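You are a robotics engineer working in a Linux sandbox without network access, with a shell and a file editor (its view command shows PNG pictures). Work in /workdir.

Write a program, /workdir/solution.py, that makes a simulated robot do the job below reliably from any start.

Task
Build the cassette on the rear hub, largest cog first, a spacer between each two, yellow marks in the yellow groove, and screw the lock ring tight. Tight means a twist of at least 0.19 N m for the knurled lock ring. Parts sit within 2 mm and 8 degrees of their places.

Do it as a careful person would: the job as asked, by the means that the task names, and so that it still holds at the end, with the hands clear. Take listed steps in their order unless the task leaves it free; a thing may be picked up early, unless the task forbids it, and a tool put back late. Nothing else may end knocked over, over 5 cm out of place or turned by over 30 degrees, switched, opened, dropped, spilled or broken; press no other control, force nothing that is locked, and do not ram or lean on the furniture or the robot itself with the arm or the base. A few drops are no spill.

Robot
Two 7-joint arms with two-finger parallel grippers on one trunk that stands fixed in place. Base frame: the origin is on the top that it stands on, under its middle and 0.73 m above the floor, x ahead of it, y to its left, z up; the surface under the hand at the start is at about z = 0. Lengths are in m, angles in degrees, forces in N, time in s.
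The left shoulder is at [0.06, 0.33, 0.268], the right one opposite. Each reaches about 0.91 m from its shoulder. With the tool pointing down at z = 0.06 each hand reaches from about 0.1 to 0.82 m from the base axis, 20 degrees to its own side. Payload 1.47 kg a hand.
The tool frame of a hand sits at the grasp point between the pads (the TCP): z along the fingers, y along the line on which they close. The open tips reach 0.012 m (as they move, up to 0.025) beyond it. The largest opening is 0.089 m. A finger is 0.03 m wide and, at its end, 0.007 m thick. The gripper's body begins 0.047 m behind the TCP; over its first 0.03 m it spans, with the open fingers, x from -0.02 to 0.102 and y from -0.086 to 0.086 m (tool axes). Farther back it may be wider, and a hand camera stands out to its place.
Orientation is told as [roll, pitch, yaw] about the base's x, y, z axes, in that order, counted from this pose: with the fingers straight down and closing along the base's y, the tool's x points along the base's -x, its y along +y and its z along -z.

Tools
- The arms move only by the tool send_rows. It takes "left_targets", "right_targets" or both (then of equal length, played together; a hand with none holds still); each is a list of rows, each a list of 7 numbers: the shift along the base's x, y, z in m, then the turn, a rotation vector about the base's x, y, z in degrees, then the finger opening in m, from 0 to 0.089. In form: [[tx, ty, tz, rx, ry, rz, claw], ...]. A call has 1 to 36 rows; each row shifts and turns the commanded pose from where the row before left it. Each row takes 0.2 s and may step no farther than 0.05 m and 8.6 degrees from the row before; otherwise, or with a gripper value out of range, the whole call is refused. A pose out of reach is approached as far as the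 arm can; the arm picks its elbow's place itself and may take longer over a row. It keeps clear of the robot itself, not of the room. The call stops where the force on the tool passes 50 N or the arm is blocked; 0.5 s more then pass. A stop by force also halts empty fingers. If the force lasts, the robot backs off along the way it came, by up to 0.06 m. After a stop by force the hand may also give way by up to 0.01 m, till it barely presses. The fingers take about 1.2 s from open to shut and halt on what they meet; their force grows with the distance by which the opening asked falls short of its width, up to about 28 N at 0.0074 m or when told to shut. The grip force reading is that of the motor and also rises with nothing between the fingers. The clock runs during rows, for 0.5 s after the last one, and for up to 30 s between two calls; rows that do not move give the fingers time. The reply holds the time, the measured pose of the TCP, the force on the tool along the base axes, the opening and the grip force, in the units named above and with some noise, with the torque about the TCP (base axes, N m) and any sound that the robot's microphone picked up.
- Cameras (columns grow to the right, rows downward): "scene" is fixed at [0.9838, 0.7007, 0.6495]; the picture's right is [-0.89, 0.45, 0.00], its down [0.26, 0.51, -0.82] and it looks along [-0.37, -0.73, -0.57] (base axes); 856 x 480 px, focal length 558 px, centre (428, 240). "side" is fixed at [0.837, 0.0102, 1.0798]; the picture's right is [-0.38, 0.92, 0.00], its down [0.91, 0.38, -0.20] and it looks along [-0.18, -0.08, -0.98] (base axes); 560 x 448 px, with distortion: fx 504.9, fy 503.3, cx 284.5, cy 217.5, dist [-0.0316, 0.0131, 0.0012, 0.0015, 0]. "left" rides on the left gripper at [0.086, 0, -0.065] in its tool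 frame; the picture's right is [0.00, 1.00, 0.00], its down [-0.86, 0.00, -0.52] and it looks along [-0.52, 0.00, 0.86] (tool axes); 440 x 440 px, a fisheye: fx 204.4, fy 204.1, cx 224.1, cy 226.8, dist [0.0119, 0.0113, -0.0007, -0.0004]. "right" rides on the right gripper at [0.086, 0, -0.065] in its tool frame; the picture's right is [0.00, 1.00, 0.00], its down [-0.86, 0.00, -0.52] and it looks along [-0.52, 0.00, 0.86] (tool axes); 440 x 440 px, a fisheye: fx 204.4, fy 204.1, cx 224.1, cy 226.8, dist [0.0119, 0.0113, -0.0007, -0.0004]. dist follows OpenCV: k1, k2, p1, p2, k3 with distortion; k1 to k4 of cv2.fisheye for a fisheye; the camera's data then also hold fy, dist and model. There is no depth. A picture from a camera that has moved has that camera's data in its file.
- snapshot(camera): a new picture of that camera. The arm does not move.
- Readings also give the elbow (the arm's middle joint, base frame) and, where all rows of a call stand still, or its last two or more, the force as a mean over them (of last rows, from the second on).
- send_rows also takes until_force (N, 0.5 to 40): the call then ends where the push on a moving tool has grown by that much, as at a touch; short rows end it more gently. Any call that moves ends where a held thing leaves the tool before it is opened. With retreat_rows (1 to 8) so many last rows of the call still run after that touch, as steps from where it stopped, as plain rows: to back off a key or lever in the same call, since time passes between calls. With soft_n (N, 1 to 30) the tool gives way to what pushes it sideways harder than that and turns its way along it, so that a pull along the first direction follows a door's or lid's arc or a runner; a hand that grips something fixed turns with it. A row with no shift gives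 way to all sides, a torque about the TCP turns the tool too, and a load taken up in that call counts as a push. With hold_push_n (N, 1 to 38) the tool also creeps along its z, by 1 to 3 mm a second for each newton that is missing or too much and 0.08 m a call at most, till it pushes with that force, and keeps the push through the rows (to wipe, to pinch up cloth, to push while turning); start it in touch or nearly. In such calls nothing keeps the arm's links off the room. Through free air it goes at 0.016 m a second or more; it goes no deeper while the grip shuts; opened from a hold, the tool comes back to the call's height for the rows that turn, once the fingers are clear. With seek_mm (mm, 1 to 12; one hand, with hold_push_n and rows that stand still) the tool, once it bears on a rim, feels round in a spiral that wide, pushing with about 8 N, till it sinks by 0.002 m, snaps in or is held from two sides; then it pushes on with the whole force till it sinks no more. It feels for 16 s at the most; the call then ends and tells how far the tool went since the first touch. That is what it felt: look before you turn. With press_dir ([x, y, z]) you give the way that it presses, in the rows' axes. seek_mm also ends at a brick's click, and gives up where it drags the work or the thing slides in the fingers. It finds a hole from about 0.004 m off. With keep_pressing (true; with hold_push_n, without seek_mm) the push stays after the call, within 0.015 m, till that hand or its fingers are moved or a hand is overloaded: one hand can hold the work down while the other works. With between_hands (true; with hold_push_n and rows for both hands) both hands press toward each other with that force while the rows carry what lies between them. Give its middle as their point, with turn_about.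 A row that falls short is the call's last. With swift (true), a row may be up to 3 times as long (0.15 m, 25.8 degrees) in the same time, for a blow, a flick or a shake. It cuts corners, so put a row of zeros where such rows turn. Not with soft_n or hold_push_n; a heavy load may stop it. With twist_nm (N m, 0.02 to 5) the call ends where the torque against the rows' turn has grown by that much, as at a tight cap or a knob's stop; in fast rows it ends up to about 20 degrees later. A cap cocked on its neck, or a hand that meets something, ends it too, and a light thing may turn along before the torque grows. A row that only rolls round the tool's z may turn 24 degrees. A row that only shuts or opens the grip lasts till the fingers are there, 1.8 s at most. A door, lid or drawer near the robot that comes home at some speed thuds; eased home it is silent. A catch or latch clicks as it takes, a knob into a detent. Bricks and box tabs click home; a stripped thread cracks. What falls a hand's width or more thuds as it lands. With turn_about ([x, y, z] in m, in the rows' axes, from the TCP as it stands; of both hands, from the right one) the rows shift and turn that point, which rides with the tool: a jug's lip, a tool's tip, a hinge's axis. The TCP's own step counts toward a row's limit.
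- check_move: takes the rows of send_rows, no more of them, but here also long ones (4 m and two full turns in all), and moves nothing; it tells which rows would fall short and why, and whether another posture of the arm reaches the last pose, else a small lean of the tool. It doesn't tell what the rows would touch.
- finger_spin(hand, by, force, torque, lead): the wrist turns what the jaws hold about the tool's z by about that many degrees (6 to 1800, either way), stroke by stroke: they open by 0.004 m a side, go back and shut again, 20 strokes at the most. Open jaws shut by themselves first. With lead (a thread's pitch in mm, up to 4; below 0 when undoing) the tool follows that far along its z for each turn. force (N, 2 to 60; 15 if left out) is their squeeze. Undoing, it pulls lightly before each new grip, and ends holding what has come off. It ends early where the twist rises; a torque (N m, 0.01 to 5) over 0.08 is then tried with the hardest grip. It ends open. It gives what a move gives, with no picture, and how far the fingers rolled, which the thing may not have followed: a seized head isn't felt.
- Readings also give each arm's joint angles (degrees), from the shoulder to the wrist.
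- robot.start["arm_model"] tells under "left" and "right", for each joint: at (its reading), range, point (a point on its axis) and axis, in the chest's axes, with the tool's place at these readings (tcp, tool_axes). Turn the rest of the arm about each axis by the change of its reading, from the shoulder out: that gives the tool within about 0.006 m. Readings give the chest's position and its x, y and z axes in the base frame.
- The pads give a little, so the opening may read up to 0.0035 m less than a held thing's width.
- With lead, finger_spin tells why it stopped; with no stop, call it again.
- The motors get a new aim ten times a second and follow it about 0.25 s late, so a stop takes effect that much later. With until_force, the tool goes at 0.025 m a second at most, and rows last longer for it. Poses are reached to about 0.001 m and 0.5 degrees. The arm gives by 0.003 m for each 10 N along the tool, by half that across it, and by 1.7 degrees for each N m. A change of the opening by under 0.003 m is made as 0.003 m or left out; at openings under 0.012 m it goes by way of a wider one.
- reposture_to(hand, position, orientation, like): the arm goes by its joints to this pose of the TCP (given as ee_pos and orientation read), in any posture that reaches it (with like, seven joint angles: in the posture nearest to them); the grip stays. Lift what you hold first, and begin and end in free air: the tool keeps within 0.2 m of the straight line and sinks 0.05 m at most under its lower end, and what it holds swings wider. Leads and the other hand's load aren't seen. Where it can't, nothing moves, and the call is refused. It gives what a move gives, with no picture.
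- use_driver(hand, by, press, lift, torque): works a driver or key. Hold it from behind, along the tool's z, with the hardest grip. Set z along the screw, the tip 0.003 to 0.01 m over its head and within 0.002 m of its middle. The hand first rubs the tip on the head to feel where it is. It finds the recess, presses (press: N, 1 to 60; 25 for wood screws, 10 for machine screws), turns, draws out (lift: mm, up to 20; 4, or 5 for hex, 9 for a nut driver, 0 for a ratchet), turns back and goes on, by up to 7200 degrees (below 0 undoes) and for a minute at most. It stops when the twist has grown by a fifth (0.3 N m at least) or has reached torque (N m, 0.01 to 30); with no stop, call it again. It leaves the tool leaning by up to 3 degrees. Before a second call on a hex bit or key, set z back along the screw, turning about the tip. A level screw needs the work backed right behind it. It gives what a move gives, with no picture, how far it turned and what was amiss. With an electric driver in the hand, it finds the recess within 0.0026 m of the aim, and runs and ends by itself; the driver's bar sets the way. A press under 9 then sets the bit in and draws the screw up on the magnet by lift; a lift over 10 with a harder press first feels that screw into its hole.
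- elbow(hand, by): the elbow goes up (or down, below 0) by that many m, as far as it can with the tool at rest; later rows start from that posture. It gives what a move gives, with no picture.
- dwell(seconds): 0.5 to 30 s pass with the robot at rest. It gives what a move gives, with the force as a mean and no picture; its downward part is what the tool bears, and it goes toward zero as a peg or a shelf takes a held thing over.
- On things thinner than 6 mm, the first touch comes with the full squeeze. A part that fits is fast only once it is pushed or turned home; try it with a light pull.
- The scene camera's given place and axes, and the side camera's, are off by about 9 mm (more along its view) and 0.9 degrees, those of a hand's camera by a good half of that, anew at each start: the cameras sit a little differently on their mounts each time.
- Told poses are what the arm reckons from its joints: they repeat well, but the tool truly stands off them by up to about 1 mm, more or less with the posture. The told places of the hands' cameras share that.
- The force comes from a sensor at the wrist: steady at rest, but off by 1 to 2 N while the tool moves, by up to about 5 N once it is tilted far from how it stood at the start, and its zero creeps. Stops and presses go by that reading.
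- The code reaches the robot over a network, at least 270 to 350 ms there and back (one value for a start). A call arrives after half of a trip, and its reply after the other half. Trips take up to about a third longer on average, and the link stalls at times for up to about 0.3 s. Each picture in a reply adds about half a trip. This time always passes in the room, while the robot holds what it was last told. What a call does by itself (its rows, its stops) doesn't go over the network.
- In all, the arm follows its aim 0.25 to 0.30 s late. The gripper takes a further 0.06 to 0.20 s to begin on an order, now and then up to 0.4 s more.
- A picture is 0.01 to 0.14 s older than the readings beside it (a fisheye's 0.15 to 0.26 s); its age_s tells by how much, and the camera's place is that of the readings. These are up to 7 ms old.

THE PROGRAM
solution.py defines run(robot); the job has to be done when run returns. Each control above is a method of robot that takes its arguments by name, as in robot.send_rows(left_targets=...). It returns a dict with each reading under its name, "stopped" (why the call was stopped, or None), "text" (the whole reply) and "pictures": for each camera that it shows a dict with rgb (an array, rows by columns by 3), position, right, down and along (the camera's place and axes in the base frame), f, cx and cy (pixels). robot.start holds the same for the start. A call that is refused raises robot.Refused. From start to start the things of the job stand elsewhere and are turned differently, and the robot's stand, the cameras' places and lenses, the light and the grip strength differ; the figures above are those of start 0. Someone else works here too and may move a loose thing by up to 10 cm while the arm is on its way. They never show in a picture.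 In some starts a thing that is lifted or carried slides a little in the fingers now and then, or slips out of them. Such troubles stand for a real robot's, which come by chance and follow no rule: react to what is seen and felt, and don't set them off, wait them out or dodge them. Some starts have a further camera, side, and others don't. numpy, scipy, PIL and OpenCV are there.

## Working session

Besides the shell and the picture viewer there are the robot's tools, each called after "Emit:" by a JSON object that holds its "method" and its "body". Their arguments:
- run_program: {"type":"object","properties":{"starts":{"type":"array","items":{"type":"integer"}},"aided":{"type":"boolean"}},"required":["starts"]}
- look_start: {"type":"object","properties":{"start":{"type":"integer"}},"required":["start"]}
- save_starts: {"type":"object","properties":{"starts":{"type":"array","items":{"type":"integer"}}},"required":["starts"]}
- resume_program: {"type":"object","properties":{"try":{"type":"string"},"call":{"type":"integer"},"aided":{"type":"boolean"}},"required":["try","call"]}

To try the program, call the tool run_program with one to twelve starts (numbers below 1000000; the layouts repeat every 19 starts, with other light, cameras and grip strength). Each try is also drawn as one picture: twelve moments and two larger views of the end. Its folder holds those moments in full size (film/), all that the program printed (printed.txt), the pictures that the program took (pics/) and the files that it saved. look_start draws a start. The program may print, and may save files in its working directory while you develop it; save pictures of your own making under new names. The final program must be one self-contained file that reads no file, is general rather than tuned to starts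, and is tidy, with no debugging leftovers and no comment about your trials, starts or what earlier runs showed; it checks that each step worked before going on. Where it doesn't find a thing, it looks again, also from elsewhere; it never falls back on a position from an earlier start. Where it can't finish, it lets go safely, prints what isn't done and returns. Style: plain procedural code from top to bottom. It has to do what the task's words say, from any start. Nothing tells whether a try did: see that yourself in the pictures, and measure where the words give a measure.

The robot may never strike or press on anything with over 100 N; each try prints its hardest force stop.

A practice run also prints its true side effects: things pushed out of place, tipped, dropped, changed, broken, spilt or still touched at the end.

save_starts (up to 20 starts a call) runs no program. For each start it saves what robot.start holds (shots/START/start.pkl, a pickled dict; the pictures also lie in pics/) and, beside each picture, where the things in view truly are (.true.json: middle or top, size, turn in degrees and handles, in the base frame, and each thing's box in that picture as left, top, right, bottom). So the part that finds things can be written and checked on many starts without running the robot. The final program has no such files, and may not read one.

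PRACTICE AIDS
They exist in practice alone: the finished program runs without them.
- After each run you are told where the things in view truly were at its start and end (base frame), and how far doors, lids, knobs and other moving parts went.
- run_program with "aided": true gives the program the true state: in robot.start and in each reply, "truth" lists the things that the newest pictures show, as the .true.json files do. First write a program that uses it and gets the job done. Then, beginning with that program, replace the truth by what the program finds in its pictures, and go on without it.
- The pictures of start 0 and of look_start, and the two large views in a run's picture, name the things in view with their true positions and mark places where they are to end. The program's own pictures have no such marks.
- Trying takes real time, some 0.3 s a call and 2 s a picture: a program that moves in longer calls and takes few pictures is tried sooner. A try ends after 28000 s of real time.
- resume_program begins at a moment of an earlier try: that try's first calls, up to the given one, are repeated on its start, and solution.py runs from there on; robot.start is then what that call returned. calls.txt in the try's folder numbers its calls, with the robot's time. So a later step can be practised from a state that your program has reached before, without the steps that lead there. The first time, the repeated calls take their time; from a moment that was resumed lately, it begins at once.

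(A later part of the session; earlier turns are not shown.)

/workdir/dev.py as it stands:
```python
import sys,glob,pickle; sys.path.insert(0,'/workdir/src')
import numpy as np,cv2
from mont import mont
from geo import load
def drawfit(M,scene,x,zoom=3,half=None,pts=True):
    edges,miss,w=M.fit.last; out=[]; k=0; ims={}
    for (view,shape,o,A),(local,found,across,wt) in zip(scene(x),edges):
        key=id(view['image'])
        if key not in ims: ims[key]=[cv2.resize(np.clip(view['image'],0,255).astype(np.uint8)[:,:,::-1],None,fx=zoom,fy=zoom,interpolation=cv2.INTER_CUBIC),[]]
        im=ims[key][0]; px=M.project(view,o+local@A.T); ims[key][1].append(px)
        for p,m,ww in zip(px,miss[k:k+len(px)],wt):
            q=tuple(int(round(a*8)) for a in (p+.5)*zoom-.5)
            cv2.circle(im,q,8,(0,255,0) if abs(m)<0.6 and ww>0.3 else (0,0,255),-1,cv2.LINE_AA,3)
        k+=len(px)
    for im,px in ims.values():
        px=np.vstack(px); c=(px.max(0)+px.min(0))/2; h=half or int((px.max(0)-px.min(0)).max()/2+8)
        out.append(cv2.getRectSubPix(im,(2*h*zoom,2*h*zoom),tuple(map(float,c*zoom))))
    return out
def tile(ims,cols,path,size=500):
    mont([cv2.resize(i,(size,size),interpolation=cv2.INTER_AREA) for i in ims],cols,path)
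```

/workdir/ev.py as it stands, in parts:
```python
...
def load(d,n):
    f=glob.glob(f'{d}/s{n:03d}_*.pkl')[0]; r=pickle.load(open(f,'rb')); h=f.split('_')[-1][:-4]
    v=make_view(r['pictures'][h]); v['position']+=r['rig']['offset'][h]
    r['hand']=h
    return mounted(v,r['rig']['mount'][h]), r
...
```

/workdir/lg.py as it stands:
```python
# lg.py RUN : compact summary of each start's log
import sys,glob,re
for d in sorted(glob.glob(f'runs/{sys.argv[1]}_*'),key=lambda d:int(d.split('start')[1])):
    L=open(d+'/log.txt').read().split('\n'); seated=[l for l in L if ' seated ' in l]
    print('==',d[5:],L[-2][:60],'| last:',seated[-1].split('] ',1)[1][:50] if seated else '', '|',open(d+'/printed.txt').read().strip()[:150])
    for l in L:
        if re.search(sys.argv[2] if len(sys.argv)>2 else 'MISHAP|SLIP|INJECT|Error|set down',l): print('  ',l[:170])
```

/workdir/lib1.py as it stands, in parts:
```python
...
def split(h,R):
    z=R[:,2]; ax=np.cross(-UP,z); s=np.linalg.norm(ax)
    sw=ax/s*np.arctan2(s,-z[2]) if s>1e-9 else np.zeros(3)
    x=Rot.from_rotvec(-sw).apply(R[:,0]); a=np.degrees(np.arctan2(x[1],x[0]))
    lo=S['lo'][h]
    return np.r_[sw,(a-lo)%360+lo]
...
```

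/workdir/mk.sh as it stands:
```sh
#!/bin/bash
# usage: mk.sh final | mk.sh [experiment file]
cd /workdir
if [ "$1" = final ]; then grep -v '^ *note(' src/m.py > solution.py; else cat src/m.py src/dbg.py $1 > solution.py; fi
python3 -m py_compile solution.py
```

```bash
cd /workdir && python3 lg.py 034 'INJECT|MISHAP|seated 12|press|find 12|undone|spin |SLIP|seed'
```

```text
== 034_start8 [1532s c606 p116] real 4541.52 | last: seated 12 0.89 [0.05 0.32 0.63] 0.303 0.835 | Trouble with the lock ring: it does not run down its thread.
The lock ring is tight after 1073 degrees: the twist at the wrist rose to the torque aske
   [1088s c491 p97] find 12 0.741 [ 0.36 -0.5   0.45] 0.376
   [1114s c501 p99] INJECT miss [0.36 1.38 0.  ] True
   [1131s c508 p100] seated 12 0.732 [0.21 1.49 2.23] 1.40 0.299
   [1131s c508 p100] INJECT forced False
   [1194s c528 p104] spin 240.00 [ -0.57  -1.14 157.4 ] [ 0.3  0.8 30. ] 
   [1235s c530 p104] spin 645.00 [ -0.97  -1.94 154.7 ] [ 0.2 -0.7 94.4] the twist at the wrist rose to the torque asked for
   [1297s c531 p104] undone -720.00 it has come off its thread and is still held [ -0.59  -0.41 161.4 ]
   [1297s c531 p104] MISHAP lock ring it does not run down its thread
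   [1319s c542 p106] find 12 0.732 [ 3.19 -0.67  0.14] 5.30
   [1351s c558 p109] to press 0.821 [  0.29   0.23 127.49] [ 0.29  0.23 -0.51]
   [1358s c560 p109] press 0.0139 -0.74
   [1366s c562 p109] pressed -1.24 [-3.4  1.3 10. ]
   [1372s c566 p110] seated 12 0.89 [0.05 0.32 0.63] 0.303 0.835
   [1448s c598 p116] spin 240.00 [ -0.61  -0.54 156.8 ] [ 0.1 -0.2 29.5] 
   [1482s c600 p116] spin 720.00 [ -0.81  -1.14 153.8 ] [  0.5  -0.1 -30. ] 
   [1524s c602 p116] spin 1073.00 [ -0.51  -0.44 153.3 ] [  0.3   0.8 144. ] the twist at the wrist rose to the torque asked for
== 034_start33 [1490s c599 p115] real 4089.49 | last: seated 12 0.901 [-0.24 -0.02  0.62] 0.339 0.0844 | Trouble with the lock ring: it does not run down its thread.
The lock ring is tight after 1078 degrees: the twist at the wrist rose to the torque aske
   [1049s c491 p97] find 12 0.752 [0.08 0.57 0.17] 0.548
   [1073s c501 p99] INJECT miss [1.61 0.35 0.  ] True
   [1090s c508 p100] seated 12 0.825 [1.56 0.41 1.04] 0.404 -0.774
   [1090s c508 p100] INJECT forced False
   [1162s c535 p105] spin 240.00 [  0.97  -0.37 156.8 ] [ 0.5  0.  29.9] 
   [1203s c537 p105] spin 649.00 [ -0.13  -0.67 154.  ] [-0.4 -0.1 95.7] the twist at the wrist rose to the torque asked for
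   [1264s c538 p105] undone -720.00 it has come off its thread and is still held [  0.33  -0.68 162.1 ]
   [1264s c538 p105] MISHAP lock ring it does not run down its thread
   [1285s c549 p107] find 12 0.622 [-1.09  2.22  0.36] 2.32
   [1320s c565 p110] to press 0.885 [  0.21   0.29 126.94] [ 0.21  0.29 -1.06]
   [1326s c567 p110] press -0.15 -1.04
   [1334s c569 p110] pressed -2.04 [-2.2  1.2 11.3]
   [1340s c573 p111] seated 12 0.901 [-0.24 -0.02  0.62] 0.339 0.0844
   [1396s c591 p115] spin 240.00 [  1.06  -0.71 155.8 ] [ 0.4 -0.1 30.2] 
   [1440s c593 p115] spin 720.00 [  0.06  -0.31 154.7 ] [  0.7  -0.2 150.1] 
   [1482s c595 p115] spin 1078.00 [  0.56  -0.51 155.  ] [  0.4  -0.3 143.2] the twist at the wrist rose to the torque asked for
== 034_start45 [1271s c547 p105] real 2666.95 | last: seated 12 0.847 [ 0.09 -0.05  0.55] 0.457 -0.117 | The lock ring is tight after 1076 degrees: the twist at the wrist rose to the torque asked for
   [1082s c501 p98] find 12 0.714 [ 0.15 -0.16  0.72] 0.561
   [1106s c512 p100] INJECT miss [-0.44  1.28  0.  ] True
   [1121s c519 p101] seated 12 0.847 [ 0.09 -0.05  0.55] 0.457 -0.117
   [1121s c519 p101] INJECT forced True
   [1182s c539 p105] spin 240.00 [ -0.32  -0.5  155.9 ] [ 0.4  0.3 29.6] 
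   [1224s c541 p105] spin 720.00 [ -0.42  -0.6  154.6 ] [ -0.8   0.1 150.2] 
   [1265s c543 p105] spin 1076.00 [ -0.62  -0.1  154.4 ] [  0.3   0.4 146.7] the twist at the wrist rose to the torque asked for
== 034_start50 [1230s c545 p105] real 2434.28 | last: seated 12 0.777 [ 0.69 -0.72  2.3 ] 0.404 0.353 | The lock ring is tight after 1065 degrees: the twist at the wrist rose to the torque asked for
   [1046s c500 p98] find 12 0.673 [-0.08 -0.65  0.11] 0.628
   [1069s c510 p100] INJECT miss [ 1.15 -1.51  0.  ] True
   [1084s c517 p101] seated 12 0.777 [ 0.69 -0.72  2.3 ] 0.404 0.353
   [1084s c517 p101] INJECT forced False
   [1145s c537 p105] spin 240.00 [ -0.35  -0.82 156.5 ] [ 0.3 -0.1 29.9] 
   [1180s c539 p105] spin 720.00 [ -0.45  -1.02 155.4 ] [  0.    0.1 -30.3] 
   [1221s c541 p105] spin 1065.00 [ -1.05  -1.22 153.  ] [-0.5 -0.5 92. ] the twist at the wrist rose to the torque asked for
```

```bash
cd /workdir && ./mk.sh final && cp solution.py old/final2.py && python3 names.py solution.py | grep -v "unused local"; grep -n "note\|truth\|open(" solution.py; wc -l solution.py
```

```text
undefined set()
unused {'run'}
1435 solution.py
```

Emit:
{"method": "run_program", "body": {"starts": [112,113,114,115,116,117,118,119,120,121,122,123]}}

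```text
start 112: the program ran to its end; ended at 1241 s after 538 calls; force stops 0; side effects: none; picture: runs/035_start112/film.png
truly, at the start (base frame, m): rear hub middle [0.595, 0.083, 0.068], turned 85.0 degrees; twenty eight tooth cog middle [0.473, -0.199, 0.067], turned -100.0 degrees; twenty four tooth cog middle [0.525, -0.208, 0.059], turned -100.0 degrees; twenty one tooth cog middle [0.678, -0.236, 0.053], turned -100.0 degrees; eighteen tooth cog middle [0.576, -0.218, 0.047], turned -100.0 degrees; sixteen tooth cog middle [0.627, -0.227, 0.043], turned -100.0 degrees; fourteen tooth cog middle [0.508, -0.073, 0.022], turned 115.0 degrees; thirteen tooth cog middle [0.69, -0.106, 0.022], turned 30.0 degrees; twelve tooth cog middle [0.599, -0.09, 0.022], turned 150.0 degrees; cassette spacer middle [0.652, 0.224, 0.023], turned 82.0 degrees; cassette spacer middle [0.663, 0.303, 0.023], turned 82.0 degrees; cassette spacer middle [0.674, 0.383, 0.023], turned 82.0 degrees; cassette spacer middle [0.573, 0.235, 0.023], turned 82.0 degrees; cassette spacer middle [0.584, 0.314, 0.023], turned 82.0 degrees; cassette spacer middle [0.595, 0.394, 0.023], turned 82.0 degrees; cassette spacer middle [0.494, 0.246, 0.023], turned 82.0 degrees
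truly, at the end (base frame, m): rear hub middle [0.595, 0.083, 0.068], turned 85.0 degrees; twenty eight tooth cog middle [0.595, 0.083, 0.093], turned 86.0 degrees; twenty four tooth cog middle [0.595, 0.083, 0.098], turned 86.0 degrees; twenty one tooth cog middle [0.595, 0.083, 0.103], turned 87.0 degrees; eighteen tooth cog middle [0.595, 0.083, 0.107], turned 86.0 degrees; sixteen tooth cog middle [0.595, 0.083, 0.112], turned 85.0 degrees; fourteen tooth cog middle [0.596, 0.083, 0.116], turned 85.0 degrees; thirteen tooth cog middle [0.595, 0.083, 0.121], turned 85.0 degrees; twelve tooth cog middle [0.595, 0.083, 0.126], turned 85.0 degrees; cassette spacer middle [0.595, 0.083, 0.095], turned 1.0 degrees; cassette spacer middle [0.595, 0.083, 0.109], turned 10.0 degrees; cassette spacer middle [0.595, 0.084, 0.119], turned 2.0 degrees; cassette spacer middle [0.595, 0.083, 0.1], turned -11.0 degrees; cassette spacer middle [0.596, 0.083, 0.114], turned 2.0 degrees; cassette spacer middle [0.595, 0.083, 0.124], turned 3.0 degrees; cassette spacer middle [0.595, 0.083, 0.105], turned 2.0 degrees
The lock ring is tight after 1086 degrees: the twist at the wrist rose to the torque asked for

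start 113: the simulator could not run this start; take another

start 114: the program ran to its end; ended at 1607 s after 668 calls; force stops 0; side effects: none; picture: runs/035_start114/film.png
truly, at the start (base frame, m): rear hub middle [0.543, 0.049, 0.068], turned 93.0 degrees; twenty eight tooth cog middle [0.437, -0.306, 0.067], turned -88.0 degrees; twenty four tooth cog middle [0.489, -0.305, 0.059], turned -88.0 degrees; twenty one tooth cog middle [0.645, -0.3, 0.053], turned -88.0 degrees; eighteen tooth cog middle [0.541, -0.303, 0.047], turned -88.0 degrees; sixteen tooth cog middle [0.593, -0.301, 0.043], turned -88.0 degrees; fourteen tooth cog middle [0.445, -0.176, 0.022], turned 127.0 degrees; thirteen tooth cog middle [0.629, -0.17, 0.022], turned 42.0 degrees; twelve tooth cog middle [0.537, -0.173, 0.022], turned 162.0 degrees; cassette spacer middle [0.638, 0.207, 0.023], turned 94.0 degrees; cassette spacer middle [0.633, 0.287, 0.023], turned 94.0 degrees; cassette spacer middle [0.627, 0.367, 0.023], turned 94.0 degrees; cassette spacer middle [0.559, 0.201, 0.023], turned 94.0 degrees; cassette spacer middle [0.553, 0.281, 0.023], turned 94.0 degrees; cassette spacer middle [0.547, 0.361, 0.023], turned 94.0 degrees; cassette spacer middle [0.479, 0.196, 0.023], turned 94.0 degrees
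truly, at the end (base frame, m): rear hub middle [0.543, 0.049, 0.068], turned 93.0 degrees; twenty eight tooth cog middle [0.543, 0.049, 0.093], turned -88.0 degrees; twenty four tooth cog middle [0.543, 0.049, 0.098], turned 94.0 degrees; twenty one tooth cog middle [0.543, 0.049, 0.103], turned 92.0 degrees; eighteen tooth cog middle [0.543, 0.049, 0.107], turned 93.0 degrees; sixteen tooth cog middle [0.543, 0.049, 0.112], turned 92.0 degrees; fourteen tooth cog middle [0.543, 0.049, 0.116], turned -86.0 degrees; thirteen tooth cog middle [0.543, 0.049, 0.121], turned 92.0 degrees; twelve tooth cog middle [0.543, 0.049, 0.126], turned 92.0 degrees; cassette spacer middle [0.543, 0.049, 0.105], turned 1.0 degrees; cassette spacer middle [0.543, 0.049, 0.114], turned 84.0 degrees; cassette spacer middle [0.543, 0.049, 0.124], turned 83.0 degrees; cassette spacer middle [0.543, 0.049, 0.1], turned 7.0 degrees; cassette spacer middle [0.543, 0.049, 0.109], turned 87.0 degrees; cassette spacer middle [0.543, 0.049, 0.119], turned 84.0 degrees; cassette spacer middle [0.543, 0.049, 0.095], turned 8.0 degrees
Trouble with the 28-tooth cog: the part slipped out of the right hand.
Trouble with the 28-tooth cog: it is not in its place yet.
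Trouble with the 28-tooth cog: the part is no longer there.
Trouble with the 28-tooth cog: the fingers did not get the part.
Trouble with the 16-tooth cog: it is not in its place yet.
Trouble with the 14-tooth cog: the fingers met something beside the part.
Trouble with the 12-tooth cog: the part does not sit straight in the fingers.
The lock ring is tight after 1055 degrees: the twist at the wrist rose to the torque asked for

start 115: the program ran to its end; ended at 1250 s after 528 calls; force stops 0; side effects: none; picture: runs/035_start115/film.png
truly, at the start (base frame, m): rear hub middle [0.583, 0.136, 0.068], turned 84.0 degrees; twenty eight tooth cog middle [0.472, -0.218, 0.067], turned -74.0 degrees; twenty four tooth cog middle [0.522, -0.204, 0.059], turned -74.0 degrees; twenty one tooth cog middle [0.672, -0.161, 0.053], turned -74.0 degrees; eighteen tooth cog middle [0.572, -0.189, 0.047], turned -74.0 degrees; sixteen tooth cog middle [0.622, -0.175, 0.043], turned -74.0 degrees; fourteen tooth cog middle [0.448, -0.09, 0.022], turned 141.0 degrees; thirteen tooth cog middle [0.624, -0.039, 0.022], turned 56.0 degrees; twelve tooth cog middle [0.536, -0.065, 0.022], turned 176.0 degrees; cassette spacer middle [0.668, 0.283, 0.023], turned 86.0 degrees; cassette spacer middle [0.674, 0.363, 0.023], turned 86.0 degrees; cassette spacer middle [0.68, 0.443, 0.023], turned 86.0 degrees; cassette spacer middle [0.589, 0.289, 0.023], turned 86.0 degrees; cassette spacer middle [0.594, 0.369, 0.023], turned 86.0 degrees; cassette spacer middle [0.6, 0.448, 0.023], turned 86.0 degrees; cassette spacer middle [0.509, 0.294, 0.023], turned 86.0 degrees
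truly, at the end (base frame, m): rear hub middle [0.583, 0.136, 0.068], turned 84.0 degrees; twenty eight tooth cog middle [0.583, 0.136, 0.093], turned 84.0 degrees; twenty four tooth cog middle [0.583, 0.136, 0.098], turned 84.0 degrees; twenty one tooth cog middle [0.583, 0.136, 0.103], turned 84.0 degrees; eighteen tooth cog middle [0.583, 0.136, 0.107], turned 84.0 degrees; sixteen tooth cog middle [0.583, 0.136, 0.112], turned 84.0 degrees; fourteen tooth cog middle [0.582, 0.136, 0.116], turned 83.0 degrees; thirteen tooth cog middle [0.583, 0.136, 0.121], turned 84.0 degrees; twelve tooth cog middle [0.582, 0.136, 0.126], turned 84.0 degrees; cassette spacer middle [0.583, 0.136, 0.095], turned -5.0 degrees; cassette spacer middle [0.583, 0.136, 0.109], turned -5.0 degrees; cassette spacer middle [0.583, 0.136, 0.119], turned 87.0 degrees; cassette spacer middle [0.583, 0.136, 0.1], turned 7.0 degrees; cassette spacer middle [0.583, 0.136, 0.114], turned 8.0 degrees; cassette spacer middle [0.582, 0.136, 0.124], turned -3.0 degrees; cassette spacer middle [0.583, 0.136, 0.105], turned -5.0 degrees
The lock ring is tight after 1071 degrees: the twist at the wrist rose to the torque asked for

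start 116: the program ran to its end; ended at 1223 s after 531 calls; force stops 0; side effects: none; picture: runs/035_start116/film.png
truly, at the start (base frame, m): rear hub middle [0.573, -0.041, 0.068], turned 93.0 degrees; twenty eight tooth cog middle [0.472, -0.31, 0.067], turned -91.0 degrees; twenty four tooth cog middle [0.524, -0.311, 0.059], turned -91.0 degrees; twenty one tooth cog middle [0.68, -0.315, 0.053], turned -91.0 degrees; eighteen tooth cog middle [0.576, -0.312, 0.047], turned -91.0 degrees; sixteen tooth cog middle [0.628, -0.314, 0.043], turned -91.0 degrees; fourteen tooth cog middle [0.487, -0.181, 0.022], turned 124.0 degrees; thirteen tooth cog middle [0.671, -0.184, 0.022], turned 39.0 degrees; twelve tooth cog middle [0.579, -0.182, 0.022], turned 159.0 degrees; cassette spacer middle [0.643, 0.126, 0.023], turned 84.0 degrees; cassette spacer middle [0.651, 0.205, 0.023], turned 84.0 degrees; cassette spacer middle [0.659, 0.285, 0.023], turned 84.0 degrees; cassette spacer middle [0.564, 0.134, 0.023], turned 84.0 degrees; cassette spacer middle [0.572, 0.213, 0.023], turned 84.0 degrees; cassette spacer middle [0.58, 0.293, 0.023], turned 84.0 degrees; cassette spacer middle [0.484, 0.142, 0.023], turned 84.0 degrees
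truly, at the end (base frame, m): rear hub middle [0.573, -0.041, 0.068], turned 93.0 degrees; twenty eight tooth cog middle [0.573, -0.041, 0.093], turned 94.0 degrees; twenty four tooth cog middle [0.573, -0.041, 0.098], turned 93.0 degrees; twenty one tooth cog middle [0.573, -0.041, 0.103], turned 93.0 degrees; eighteen tooth cog middle [0.573, -0.041, 0.107], turned 93.0 degrees; sixteen tooth cog middle [0.573, -0.041, 0.112], turned 93.0 degrees; fourteen tooth cog middle [0.573, -0.041, 0.116], turned 93.0 degrees; thirteen tooth cog middle [0.573, -0.041, 0.121], turned 92.0 degrees; twelve tooth cog middle [0.573, -0.041, 0.126], turned 92.0 degrees; cassette spacer middle [0.573, -0.041, 0.095], turned 6.0 degrees; cassette spacer middle [0.573, -0.041, 0.109], turned 6.0 degrees; cassette spacer middle [0.573, -0.041, 0.119], turned 5.0 degrees; cassette spacer middle [0.573, -0.041, 0.1], turned 2.0 degrees; cassette spacer middle [0.573, -0.041, 0.114], turned 5.0 degrees; cassette spacer middle [0.573, -0.041, 0.124], turned 4.0 degrees; cassette spacer middle [0.573, -0.041, 0.105], turned 6.0 degrees
The lock ring is tight after 1072 degrees: the twist at the wrist rose to the torque asked for

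start 117: the program ran to its end; ended at 1269 s after 538 calls; force stops 0; side effects: none; picture: runs/035_start117/film.png
truly, at the start (base frame, m): rear hub middle [0.569, 0.019, 0.068], turned 97.0 degrees; twenty eight tooth cog middle [0.474, -0.279, 0.067], turned -90.0 degrees; twenty four tooth cog middle [0.526, -0.279, 0.059], turned -90.0 degrees; twenty one tooth cog middle [0.682, -0.28, 0.053], turned -90.0 degrees; eighteen tooth cog middle [0.578, -0.28, 0.047], turned -90.0 degrees; sixteen tooth cog middle [0.63, -0.28, 0.043], turned -90.0 degrees; fourteen tooth cog middle [0.487, -0.149, 0.022], turned 125.0 degrees; thirteen tooth cog middle [0.671, -0.15, 0.022], turned 40.0 degrees; twelve tooth cog middle [0.579, -0.15, 0.022], turned 160.0 degrees; cassette spacer middle [0.659, 0.163, 0.023], turned 84.0 degrees; cassette spacer middle [0.667, 0.242, 0.023], turned 84.0 degrees; cassette spacer middle [0.674, 0.322, 0.023], turned 84.0 degrees; cassette spacer middle [0.579, 0.17, 0.023], turned 84.0 degrees; cassette spacer middle [0.587, 0.25, 0.023], turned 84.0 degrees; cassette spacer middle [0.595, 0.33, 0.023], turned 84.0 degrees; cassette spacer middle [0.499, 0.178, 0.023], turned 84.0 degrees
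truly, at the end (base frame, m): rear hub middle [0.569, 0.019, 0.068], turned 97.0 degrees; twenty eight tooth cog middle [0.569, 0.02, 0.093], turned 97.0 degrees; twenty four tooth cog middle [0.569, 0.019, 0.098], turned 98.0 degrees; twenty one tooth cog middle [0.569, 0.019, 0.103], turned 97.0 degrees; eighteen tooth cog middle [0.569, 0.019, 0.107], turned 98.0 degrees; sixteen tooth cog middle [0.569, 0.02, 0.112], turned 98.0 degrees; fourteen tooth cog middle [0.569, 0.019, 0.116], turned 97.0 degrees; thirteen tooth cog middle [0.569, 0.019, 0.121], turned 98.0 degrees; twelve tooth cog middle [0.569, 0.019, 0.126], turned 97.0 degrees; cassette spacer middle [0.569, 0.019, 0.095], turned 5.0 degrees; cassette spacer middle [0.569, 0.019, 0.109], turned 6.0 degrees; cassette spacer middle [0.57, 0.019, 0.119], turned 5.0 degrees; cassette spacer middle [0.569, 0.019, 0.1], turned 7.0 degrees; cassette spacer middle [0.569, 0.019, 0.114], turned 5.0 degrees; cassette spacer middle [0.569, 0.019, 0.124], turned 5.0 degrees; cassette spacer middle [0.569, 0.019, 0.105], turned -7.0 degrees
The lock ring is tight after 1070 degrees: the twist at the wrist rose to the torque asked for

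start 118: the program ran to its end; ended at 1264 s after 530 calls; force stops 0; side effects: none; picture: runs/035_start118/film.png
truly, at the start (base frame, m): rear hub middle [0.608, 0.071, 0.068], turned 102.0 degrees; twenty eight tooth cog middle [0.498, -0.251, 0.067], turned -86.0 degrees; twenty four tooth cog middle [0.55, -0.247, 0.059], turned -86.0 degrees; twenty one tooth cog middle [0.705, -0.236, 0.053], turned -86.0 degrees; eighteen tooth cog middle [0.601, -0.244, 0.047], turned -86.0 degrees; sixteen tooth cog middle [0.653, -0.24, 0.043], turned -86.0 degrees; fourteen tooth cog middle [0.5, -0.121, 0.022], turned 129.0 degrees; thirteen tooth cog middle [0.683, -0.107, 0.022], turned 44.0 degrees; twelve tooth cog middle [0.591, -0.114, 0.022], turned 164.0 degrees; cassette spacer middle [0.702, 0.234, 0.023], turned 95.0 degrees; cassette spacer middle [0.694, 0.314, 0.023], turned 95.0 degrees; cassette spacer middle [0.687, 0.393, 0.023], turned 95.0 degrees; cassette spacer middle [0.622, 0.226, 0.023], turned 95.0 degrees; cassette spacer middle [0.615, 0.306, 0.023], turned 95.0 degrees; cassette spacer middle [0.607, 0.386, 0.023], turned 95.0 degrees; cassette spacer middle [0.543, 0.219, 0.023], turned 95.0 degrees
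truly, at the end (base frame, m): rear hub middle [0.608, 0.071, 0.068], turned 102.0 degrees; twenty eight tooth cog middle [0.608, 0.071, 0.093], turned 101.0 degrees; twenty four tooth cog middle [0.608, 0.071, 0.098], turned 102.0 degrees; twenty one tooth cog middle [0.608, 0.071, 0.103], turned 102.0 degrees; eighteen tooth cog middle [0.608, 0.071, 0.107], turned 102.0 degrees; sixteen tooth cog middle [0.608, 0.071, 0.112], turned 102.0 degrees; fourteen tooth cog middle [0.609, 0.071, 0.116], turned 101.0 degrees; thirteen tooth cog middle [0.608, 0.071, 0.121], turned 101.0 degrees; twelve tooth cog middle [0.608, 0.071, 0.126], turned 101.0 degrees; cassette spacer middle [0.608, 0.071, 0.105], turned 93.0 degrees; cassette spacer middle [0.608, 0.071, 0.114], turned 86.0 degrees; cassette spacer middle [0.608, 0.071, 0.124], turned 88.0 degrees; cassette spacer middle [0.608, 0.071, 0.1], turned 7.0 degrees; cassette spacer middle [0.608, 0.071, 0.109], turned 88.0 degrees; cassette spacer middle [0.609, 0.071, 0.119], turned 87.0 degrees; cassette spacer middle [0.608, 0.071, 0.095], turned 7.0 degrees
The lock ring is tight after 1062 degrees: the twist at the wrist rose to the torque asked for

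start 119: the program ran to its end; ended at 1282 s after 538 calls; force stops 0; side effects: none; picture: runs/035_start119/film.png
truly, at the start (base frame, m): rear hub middle [0.575, 0.08, 0.068], turned 90.0 degrees; twenty eight tooth cog middle [0.474, -0.275, 0.067], turned -82.0 degrees; twenty four tooth cog middle [0.526, -0.268, 0.059], turned -82.0 degrees; twenty one tooth cog middle [0.68, -0.245, 0.053], turned -82.0 degrees; eighteen tooth cog middle [0.577, -0.26, 0.047], turned -82.0 degrees; sixteen tooth cog middle [0.629, -0.253, 0.043], turned -82.0 degrees; fourteen tooth cog middle [0.468, -0.145, 0.022], turned 133.0 degrees; thirteen tooth cog middle [0.65, -0.118, 0.022], turned 48.0 degrees; twelve tooth cog middle [0.559, -0.131, 0.022], turned 168.0 degrees; cassette spacer middle [0.608, 0.224, 0.023], turned 72.0 degrees; cassette spacer middle [0.633, 0.3, 0.023], turned 72.0 degrees; cassette spacer middle [0.658, 0.376, 0.023], turned 72.0 degrees; cassette spacer middle [0.532, 0.25, 0.023], turned 72.0 degrees; cassette spacer middle [0.557, 0.326, 0.023], turned 72.0 degrees; cassette spacer middle [0.583, 0.401, 0.023], turned 72.0 degrees; cassette spacer middle [0.456, 0.275, 0.023], turned 72.0 degrees
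truly, at the end (base frame, m): rear hub middle [0.575, 0.08, 0.068], turned 90.0 degrees; twenty eight tooth cog middle [0.575, 0.08, 0.093], turned 90.0 degrees; twenty four tooth cog middle [0.575, 0.08, 0.098], turned 91.0 degrees; twenty one tooth cog middle [0.575, 0.08, 0.103], turned 90.0 degrees; eighteen tooth cog middle [0.575, 0.079, 0.107], turned 89.0 degrees; sixteen tooth cog middle [0.575, 0.079, 0.112], turned 90.0 degrees; fourteen tooth cog middle [0.575, 0.08, 0.116], turned 90.0 degrees; thirteen tooth cog middle [0.574, 0.08, 0.121], turned 90.0 degrees; twelve tooth cog middle [0.574, 0.08, 0.126], turned 90.0 degrees; cassette spacer middle [0.575, 0.079, 0.095], turned 2.0 degrees; cassette spacer middle [0.575, 0.079, 0.109], turned 2.0 degrees; cassette spacer middle [0.575, 0.08, 0.119], turned 2.0 degrees; cassette spacer middle [0.575, 0.079, 0.1], turned 3.0 degrees; cassette spacer middle [0.575, 0.079, 0.114], turned -2.0 degrees; cassette spacer middle [0.575, 0.08, 0.124], turned 2.0 degrees; cassette spacer middle [0.575, 0.079, 0.105], turned 2.0 degrees
The lock ring is tight after 1086 degrees: the twist at the wrist rose to the torque asked for

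start 120: the program ran to its end; ended at 1202 s after 529 calls; force stops 0; side effects: none; picture: runs/035_start120/film.png
truly, at the start (base frame, m): rear hub middle [0.516, 0.079, 0.068], turned 77.0 degrees; twenty eight tooth cog middle [0.43, -0.242, 0.067], turned -93.0 degrees; twenty four tooth cog middle [0.482, -0.244, 0.059], turned -93.0 degrees; twenty one tooth cog middle [0.638, -0.252, 0.053], turned -93.0 degrees; eighteen tooth cog middle [0.534, -0.247, 0.047], turned -93.0 degrees; sixteen tooth cog middle [0.586, -0.249, 0.043], turned -93.0 degrees; fourteen tooth cog middle [0.448, -0.113, 0.022], turned 122.0 degrees; thirteen tooth cog middle [0.632, -0.121, 0.022], turned 37.0 degrees; twelve tooth cog middle [0.54, -0.117, 0.022], turned 157.0 degrees; cassette spacer middle [0.614, 0.226, 0.023], turned 87.0 degrees; cassette spacer middle [0.619, 0.306, 0.023], turned 87.0 degrees; cassette spacer middle [0.623, 0.386, 0.023], turned 87.0 degrees; cassette spacer middle [0.534, 0.231, 0.023], turned 87.0 degrees; cassette spacer middle [0.539, 0.311, 0.023], turned 87.0 degrees; cassette spacer middle [0.544, 0.391, 0.023], turned 87.0 degrees; cassette spacer middle [0.454, 0.236, 0.023], turned 87.0 degrees
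truly, at the end (base frame, m): rear hub middle [0.516, 0.079, 0.068], turned 77.0 degrees; twenty eight tooth cog middle [0.516, 0.079, 0.093], turned 77.0 degrees; twenty four tooth cog middle [0.516, 0.079, 0.098], turned 78.0 degrees; twenty one tooth cog middle [0.516, 0.079, 0.103], turned 78.0 degrees; eighteen tooth cog middle [0.516, 0.079, 0.107], turned 78.0 degrees; sixteen tooth cog middle [0.516, 0.079, 0.112], turned 77.0 degrees; fourteen tooth cog middle [0.516, 0.079, 0.116], turned 76.0 degrees; thirteen tooth cog middle [0.516, 0.079, 0.121], turned 78.0 degrees; twelve tooth cog middle [0.516, 0.079, 0.126], turned 77.0 degrees; cassette spacer middle [0.516, 0.079, 0.095], turned 10.0 degrees; cassette spacer middle [0.516, 0.079, 0.109], turned 8.0 degrees; cassette spacer middle [0.516, 0.079, 0.119], turned -4.0 degrees; cassette spacer middle [0.516, 0.079, 0.1], turned 9.0 degrees; cassette spacer middle [0.516, 0.079, 0.114], turned 8.0 degrees; cassette spacer middle [0.516, 0.079, 0.124], turned 88.0 degrees; cassette spacer middle [0.516, 0.079, 0.105], turned -3.0 degrees
The lock ring is tight after 1078 degrees: the twist at the wrist rose to the torque asked for

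start 121: the program ran to its end; ended at 1448 s after 623 calls; force stops 0; side effects: none; picture: runs/035_start121/film.png
truly, at the start (base frame, m): rear hub middle [0.424, -0.016, 0.068], turned 82.0 degrees; twenty eight tooth cog middle [0.385, -0.3, 0.067], turned -93.0 degrees; twenty four tooth cog middle [0.436, -0.303, 0.059], turned -93.0 degrees; twenty one tooth cog middle [0.592, -0.311, 0.053], turned -93.0 degrees; eighteen tooth cog middle [0.488, -0.305, 0.047], turned -93.0 degrees; sixteen tooth cog middle [0.54, -0.308, 0.043], turned -93.0 degrees; fourteen tooth cog middle [0.403, -0.171, 0.022], turned 122.0 degrees; thirteen tooth cog middle [0.587, -0.18, 0.022], turned 37.0 degrees; twelve tooth cog middle [0.495, -0.176, 0.022], turned 157.0 degrees; cassette spacer middle [0.551, 0.122, 0.023], turned 87.0 degrees; cassette spacer middle [0.556, 0.202, 0.023], turned 87.0 degrees; cassette spacer middle [0.561, 0.282, 0.023], turned 87.0 degrees; cassette spacer middle [0.472, 0.127, 0.023], turned 87.0 degrees; cassette spacer middle [0.476, 0.207, 0.023], turned 87.0 degrees; cassette spacer middle [0.481, 0.287, 0.023], turned 87.0 degrees; cassette spacer middle [0.392, 0.132, 0.023], turned 87.0 degrees
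truly, at the end (base frame, m): rear hub middle [0.523, -0.025, 0.068], turned 84.0 degrees; twenty eight tooth cog middle [0.523, -0.025, 0.093], turned 83.0 degrees; twenty four tooth cog middle [0.523, -0.025, 0.098], turned 83.0 degrees; twenty one tooth cog middle [0.523, -0.025, 0.103], turned 85.0 degrees; eighteen tooth cog middle [0.523, -0.025, 0.107], turned 84.0 degrees; sixteen tooth cog middle [0.522, -0.025, 0.112], turned 84.0 degrees; fourteen tooth cog middle [0.523, -0.025, 0.116], turned 84.0 degrees; thirteen tooth cog middle [0.522, -0.025, 0.121], turned 84.0 degrees; twelve tooth cog middle [0.522, -0.025, 0.126], turned 83.0 degrees; cassette spacer middle [0.523, -0.025, 0.095], turned 9.0 degrees; cassette spacer middle [0.523, -0.025, 0.109], turned 9.0 degrees; cassette spacer middle [0.523, -0.025, 0.119], turned 9.0 degrees; cassette spacer middle [0.523, -0.025, 0.1], turned -5.0 degrees; cassette spacer middle [0.523, -0.025, 0.114], turned 8.0 degrees; cassette spacer middle [0.523, -0.025, 0.124], turned 90.0 degrees; cassette spacer middle [0.523, -0.025, 0.105], turned -2.0 degrees
Trouble with the spacer 7: the part does not go on the hub.
The lock ring is tight after 1078 degrees: the twist at the wrist rose to the torque asked for

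start 122: the program ran to its end; ended at 1315 s after 574 calls; force stops 0; side effects: none; picture: runs/035_start122/film.png
truly, at the start (base frame, m): rear hub middle [0.595, 0.067, 0.068], turned 91.0 degrees; twenty eight tooth cog middle [0.469, -0.252, 0.067], turned -91.0 degrees; twenty four tooth cog middle [0.521, -0.253, 0.059], turned -91.0 degrees; twenty one tooth cog middle [0.677, -0.256, 0.053], turned -91.0 degrees; eighteen tooth cog middle [0.573, -0.254, 0.047], turned -91.0 degrees; sixteen tooth cog middle [0.625, -0.255, 0.043], turned -91.0 degrees; fourteen tooth cog middle [0.483, -0.122, 0.022], turned 124.0 degrees; thirteen tooth cog middle [0.667, -0.125, 0.022], turned 39.0 degrees; twelve tooth cog middle [0.575, -0.124, 0.022], turned 159.0 degrees; cassette spacer middle [0.616, 0.217, 0.023], turned 71.0 degrees; cassette spacer middle [0.641, 0.293, 0.023], turned 71.0 degrees; cassette spacer middle [0.667, 0.368, 0.023], turned 71.0 degrees; cassette spacer middle [0.54, 0.242, 0.023], turned 71.0 degrees; cassette spacer middle [0.565, 0.318, 0.023], turned 71.0 degrees; cassette spacer middle [0.591, 0.394, 0.023], turned 71.0 degrees; cassette spacer middle [0.464, 0.268, 0.023], turned 71.0 degrees
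truly, at the end (base frame, m): rear hub middle [0.595, 0.067, 0.068], turned 91.0 degrees; twenty eight tooth cog middle [0.595, 0.067, 0.093], turned 92.0 degrees; twenty four tooth cog middle [0.595, 0.067, 0.098], turned 92.0 degrees; twenty one tooth cog middle [0.595, 0.067, 0.103], turned 91.0 degrees; eighteen tooth cog middle [0.595, 0.067, 0.107], turned 92.0 degrees; sixteen tooth cog middle [0.596, 0.067, 0.112], turned 91.0 degrees; fourteen tooth cog middle [0.595, 0.067, 0.116], turned 91.0 degrees; thirteen tooth cog middle [0.595, 0.067, 0.121], turned 91.0 degrees; twelve tooth cog middle [0.595, 0.067, 0.126], turned 91.0 degrees; cassette spacer middle [0.595, 0.066, 0.095], turned 0.0 degrees; cassette spacer middle [0.595, 0.066, 0.109], turned 2.0 degrees; cassette spacer middle [0.595, 0.067, 0.119], turned 2.0 degrees; cassette spacer middle [0.595, 0.066, 0.1], turned 2.0 degrees; cassette spacer middle [0.595, 0.066, 0.114], turned 2.0 degrees; cassette spacer middle [0.595, 0.066, 0.124], turned 2.0 degrees; cassette spacer middle [0.595, 0.066, 0.105], turned 3.0 degrees
Trouble with the lock ring: the fingers did not get the part.
The lock ring is tight after 1072 degrees: the twist at the wrist rose to the torque asked for

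start 123: the program ran to its end; ended at 1313 s after 544 calls; force stops 0; side effects: none; picture: runs/035_start123/film.png
truly, at the start (base frame, m): rear hub middle [0.598, 0.083, 0.068], turned 64.0 degrees; twenty eight tooth cog middle [0.489, -0.219, 0.067], turned -94.0 degrees; twenty four tooth cog middle [0.541, -0.223, 0.059], turned -94.0 degrees; twenty one tooth cog middle [0.697, -0.234, 0.053], turned -94.0 degrees; eighteen tooth cog middle [0.593, -0.226, 0.047], turned -94.0 degrees; sixteen tooth cog middle [0.645, -0.23, 0.043], turned -94.0 degrees; fourteen tooth cog middle [0.51, -0.09, 0.022], turned 121.0 degrees; thirteen tooth cog middle [0.694, -0.103, 0.022], turned 36.0 degrees; twelve tooth cog middle [0.602, -0.097, 0.022], turned 156.0 degrees; cassette spacer middle [0.68, 0.22, 0.023], turned 90.0 degrees; cassette spacer middle [0.68, 0.3, 0.023], turned 90.0 degrees; cassette spacer middle [0.68, 0.38, 0.023], turned 90.0 degrees; cassette spacer middle [0.6, 0.22, 0.023], turned 90.0 degrees; cassette spacer middle [0.6, 0.3, 0.023], turned 90.0 degrees; cassette spacer middle [0.6, 0.38, 0.023], turned 90.0 degrees; cassette spacer middle [0.52, 0.22, 0.023], turned 90.0 degrees
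truly, at the end (base frame, m): rear hub middle [0.598, 0.083, 0.068], turned 64.0 degrees; twenty eight tooth cog middle [0.598, 0.083, 0.093], turned 65.0 degrees; twenty four tooth cog middle [0.598, 0.083, 0.098], turned 65.0 degrees; twenty one tooth cog middle [0.598, 0.083, 0.103], turned 65.0 degrees; eighteen tooth cog middle [0.598, 0.083, 0.107], turned 64.0 degrees; sixteen tooth cog middle [0.598, 0.083, 0.112], turned 64.0 degrees; fourteen tooth cog middle [0.598, 0.083, 0.116], turned 64.0 degrees; thirteen tooth cog middle [0.598, 0.083, 0.121], turned 65.0 degrees; twelve tooth cog middle [0.598, 0.083, 0.126], turned 64.0 degrees; cassette spacer middle [0.598, 0.083, 0.1], turned 1.0 degrees; cassette spacer middle [0.598, 0.083, 0.109], turned 0.0 degrees; cassette spacer middle [0.598, 0.083, 0.124], turned 1.0 degrees; cassette spacer middle [0.598, 0.083, 0.095], turned -90.0 degrees; cassette spacer middle [0.598, 0.083, 0.114], turned -2.0 degrees; cassette spacer middle [0.598, 0.083, 0.119], turned 1.0 degrees; cassette spacer middle [0.598, 0.082, 0.105], turned -89.0 degrees
The lock ring is tight after 1071 degrees: the twist at the wrist rose to the torque asked for
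```

```bash
cd /workdir && cmp solution.py old/final2.py && echo same; ls runs/035_start114 runs/035_start114/film; ls runs/035_start114/pics | grep -c png; cat runs/035_start114/printed.txt; cat pp.py; sed -n 1,5p runs/035_start114/calls.txt
```

```text
same
runs/035_start114:
calls.txt
film
film.png
pics
printed.txt
solution.py

runs/035_start114/film:
00_0s.png
01_44s.png
02_81s.png
03_147s.png
04_243s.png
05_391s.png
06_543s.png
07_746s.png
08_924s.png
09_1136s.png
10_1327s.png
11_1607s.png
138
Trouble with the 28-tooth cog: the part slipped out of the right hand.
Trouble with the 28-tooth cog: it is not in its place yet.
Trouble with the 28-tooth cog: the part is no longer there.
Trouble with the 28-tooth cog: the fingers did not get the part.
Trouble with the 16-tooth cog: it is not in its place yet.
Trouble with the 14-tooth cog: the fingers met something beside the part.
Trouble with the 12-tooth cog: the part does not sit straight in the fingers.
The lock ring is tight after 1055 degrees: the twist at the wrist rose to the torque asked for
# usage: pp.py cols size RUN_startS/NNN[:cx,cy,half]...  (pictures of pics/)
import sys,glob,cv2
from dev import tile
cols,size=int(sys.argv[1]),int(sys.argv[2]); ims=[]
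for spec in sys.argv[3:]:
    name,*c=spec.split(':'); d,n=name.split('/')
    for f in sorted(glob.glob(f'runs/{d}/pics/{n}_*.png')):
        im=cv2.imread(f)
        if c: x,y,h=map(int,c[0].split(',')); im=cv2.getRectSubPix(im,(2*h,2*h),(x,y))
        im=cv2.resize(im,(size,size),interpolation=cv2.INTER_CUBIC); cv2.putText(im,d+'/'+f.split('/')[-1][:-4],(3,14),0,0.45,(0,0,255),1,cv2.LINE_AA); ims.append(im)
tile(ims,cols,'v/a.png',size)
1 1.0 s send_rows
2 5.1 s reposture_to
3 6.4 s send_rows
4 10.6 s reposture_to
5 12.3 s send_rows
```

View /workdir/runs/035_start114/film.png

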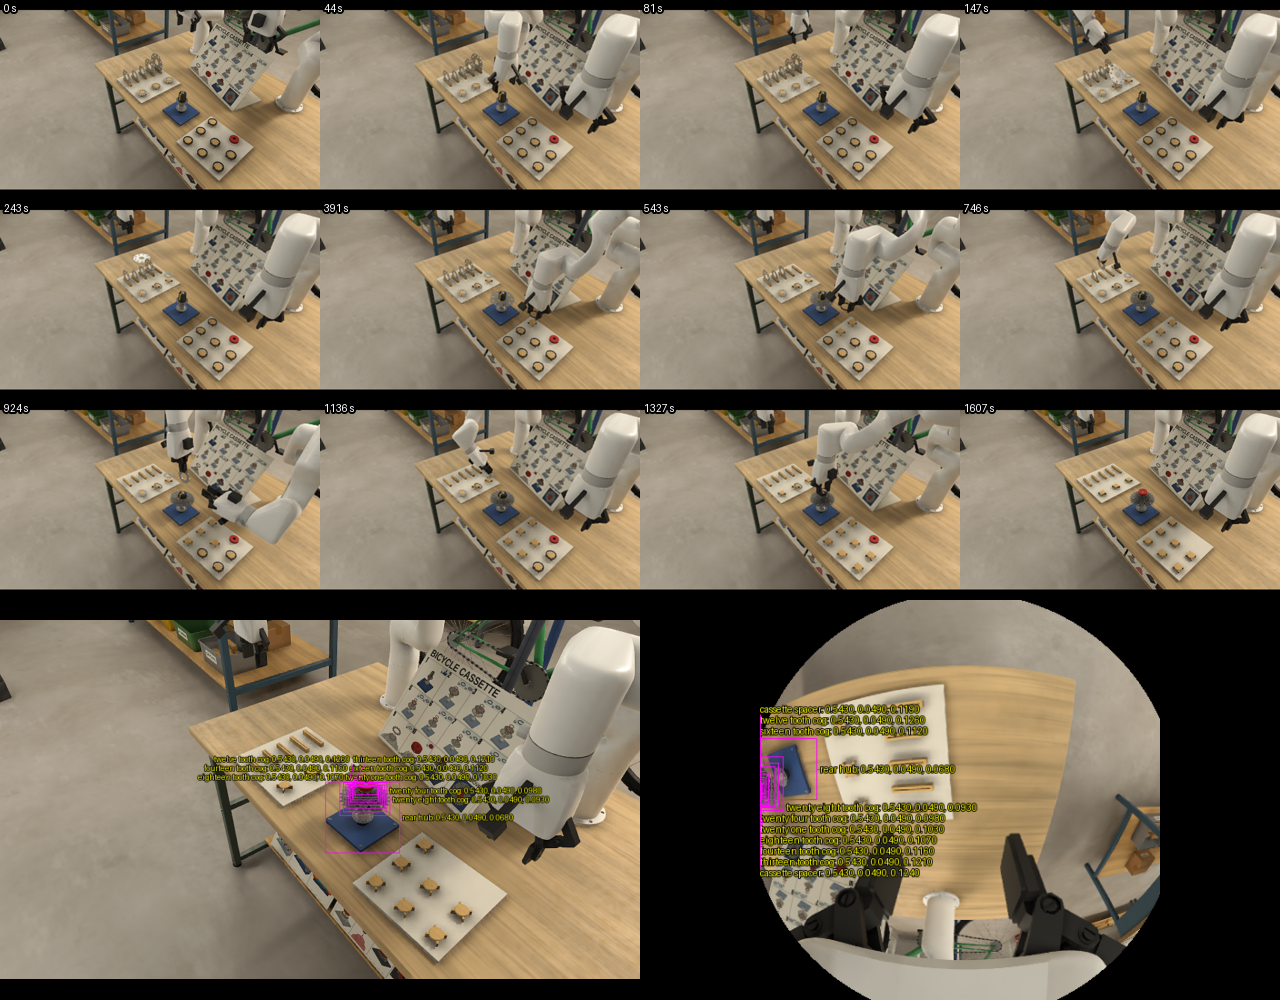

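```bash
cd /workdir && python3 - <<'EOF'
import glob,json,numpy as np
for f in sorted(glob.glob('runs/035_start114/pics/*.json')):
    j=json.load(open(f))
    if 'position' not in j: continue
    p=np.array(j['position']); 
    over=np.hypot(p[0]-0.543,p[1]-0.049)<0.02
    print(f.split('/')[-1][:-5],np.round(p,2),'OVER' if over else '',end=' | ')
EOF
```

```text
000_left [0.25 0.2  0.44]  | 000_right [ 0.27 -0.17  0.38]  | 000_scene [1.04 0.58 0.75]  | 000_side [ 0.71 -0.14  1.09]  | 009_left [0.67 0.25 0.35]  | 012_left [0.56 0.05 0.3 ] OVER | 014_left [0.63 0.05 0.24]  | 017_left [0.54 0.13 0.24]  | 020_left [ 0.54 -0.04  0.24]  | 025_right [ 0.67 -0.25  0.34]  | 027_right [0.56 0.06 0.3 ]  | 030_right [0.63 0.06 0.24]  | 033_right [0.55 0.14 0.24]  | 036_right [ 0.55 -0.03  0.24]  | 038_right [ 0.67 -0.25  0.34]  | 041_right [ 0.71 -0.25  0.24]  | 043_right [ 0.6  -0.26  0.24]  | 045_right [ 0.49 -0.26  0.24]  | 049_right [ 0.59 -0.13  0.26]  | 054_left [0.67 0.25 0.34]  | 058_right [ 0.38 -0.27  0.25]  | 060_right [ 0.54 -0.27  0.24]  | 082_left [0.54 0.05 0.24] OVER | 087_right [ 0.38 -0.27  0.25]  | 089_right [ 0.54 -0.27  0.24]  | 110_left [0.55 0.05 0.24] OVER | 115_left [0.54 0.05 0.24] OVER | 120_right [ 0.42 -0.45  0.24]  | 122_right [ 0.58 -0.45  0.25]  | 126_right [ 0.52 -0.51  0.17]  | 133_left [0.55 0.05 0.24] OVER | 138_right [ 0.42 -0.44  0.24]  | 140_right [ 0.58 -0.44  0.24]  | 144_right [ 0.45 -0.52  0.17]  | 157_left [0.54 0.05 0.24] OVER | 161_right [ 0.38 -0.45  0.24]  | 163_right [ 0.54 -0.45  0.24]  | 167_right [ 0.42 -0.49  0.17]  | 177_right [ 0.58 -0.    0.28]  | 185_right [0.54 0.05 0.25] OVER | 189_left [0.4  0.16 0.24]  | 192_left [0.56 0.16 0.25]  | 195_left [0.57 0.19 0.16]  | 203_left [0.55 0.05 0.24] OVER | 212_left [ 0.55 -0.02  0.25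]  | 214_left [0.61 0.05 0.24]  | 218_right [ 0.41 -0.27  0.24]  | 220_right [ 0.57 -0.27  0.24]  | 231_left [0.53 0.25 0.13]  | 244_right [0.54 0.05 0.23] OVER | 257_right [0.54 0.05 0.24] OVER | 262_left [0.48 0.16 0.24]  | 264_left [0.64 0.16 0.24]  | 267_left [0.65 0.2  0.15]  | 275_left [0.55 0.05 0.24] OVER | 283_left [ 0.55 -0.02  0.24]  | 285_left [0.61 0.05 0.24]  | 291_right [ 0.57 -0.26  0.24]  | 293_right [ 0.73 -0.26  0.24]  | 304_left [0.53 0.25 0.13]  | 316_right [0.54 0.05 0.23] OVER | 329_right [0.54 0.05 0.25] OVER | 334_left [0.56 0.17 0.24]  | 337_left [0.72 0.17 0.24]  | 340_left [0.73 0.21 0.15]  | 347_left [0.55 0.05 0.24] OVER | 356_left [ 0.54 -0.02  0.24]  | 358_left [0.61 0.05 0.24]  | 362_right [ 0.46 -0.27  0.24]  | 364_right [ 0.62 -0.27  0.24]  | 375_left [0.53 0.25 0.13]  | 388_right [0.54 0.05 0.23] OVER | 400_right [0.54 0.05 0.25] OVER | 404_left [0.48 0.24 0.24]  | 406_left [0.64 0.24 0.24]  | 410_left [0.57 0.2  0.15]  | 417_left [0.54 0.05 0.24] OVER | 424_left [0.54 0.05 0.25] OVER | 433_left [ 0.54 -0.02  0.24]  | 435_left [0.61 0.05 0.24]  | 440_right [ 0.51 -0.27  0.24]  | 442_right [ 0.68 -0.26  0.25]  | 452_left [0.53 0.25 0.13]  | 465_right [0.54 0.05 0.23] OVER | 478_right [0.54 0.05 0.25] OVER | 483_left [0.55 0.05 0.24] OVER | 485_left [0.46 0.01 0.25]  | 487_left [0.62 0.01 0.24]  | 489_left [0.54 0.05 0.25] OVER | 494_left [0.55 0.05 0.24] OVER | 496_left [0.55 0.25 0.24]  | 498_left [0.71 0.25 0.24]  | 502_left [0.65 0.2  0.15]  | 509_left [0.54 0.05 0.24] OVER | 517_left [ 0.54 -0.02  0.24]  | 519_left [0.61 0.05 0.25]  | 523_right [ 0.38 -0.14  0.24]  | 525_right [ 0.54 -0.14  0.25]  | 529_right [ 0.39 -0.2   0.17]  | 537_left [0.54 0.05 0.24] OVER | 541_right [ 0.38 -0.19  0.24]  | 543_right [ 0.54 -0.19  0.24]  | 546_right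 [ 0.4  -0.25  0.18]  | 556_right [0.5  0.09 0.29]  | 563_right [0.54 0.05 0.24] OVER | 567_left [0.47 0.32 0.24]  | 569_left [0.63 0.32 0.24]  | 572_left [0.56 0.28 0.15]  | 580_left [0.54 0.05 0.24] OVER | 587_left [ 0.55 -0.02  0.24]  | 589_left [0.61 0.05 0.24]  | 594_right [ 0.55 -0.13  0.24]  | 596_right [ 0.71 -0.13  0.24]  | 599_right [ 0.72 -0.15  0.15]  | 606_right [0.54 0.05 0.25] OVER | 614_right [0.55 0.05 0.24] OVER | 621_right [0.54 0.05 0.25] OVER | 625_left [0.55 0.33 0.24]  | 627_left [0.71 0.33 0.25]  | 630_left [0.64 0.28 0.16]  | 637_left [0.54 0.05 0.24] OVER | 645_left [ 0.55 -0.02  0.24]  | 647_left [0.61 0.05 0.24]  | 651_right [ 0.46 -0.14  0.24]  | 653_right [ 0.62 -0.14  0.24]  | 656_right [ 0.47 -0.1   0.15]  | 663_right [0.54 0.05 0.24] OVER | 672_right [0.54 0.05 0.24] OVER | 674_right [ 0.46 -0.14  0.24]  | 676_right [ 0.62 -0.14  0.25]  | 680_right [ 0.64 -0.14  0.16]  | 687_right [0.51 0.04 0.28]  | 696_left [0.55 0.05 0.24] OVER | 704_left [0.54 0.05 0.24] OVER | 706_left [0.39 0.28 0.24]  | 708_left [0.55 0.28 0.24]  | 712_left [0.49 0.23 0.15]  | 719_left [0.54 0.05 0.24] OVER | 
```

```bash
cd /workdir && R=035_start114; python3 pp.py 4 400 $R/058 $R/087 $R/089 $R/122 $R/185:224,115,100 $R/257:224,115,100 $R/523 $R/525 $R/543 $R/563:224,115,100 $R/621:224,115,100 $R/704:224,115,100
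```

```text
(no output)
```

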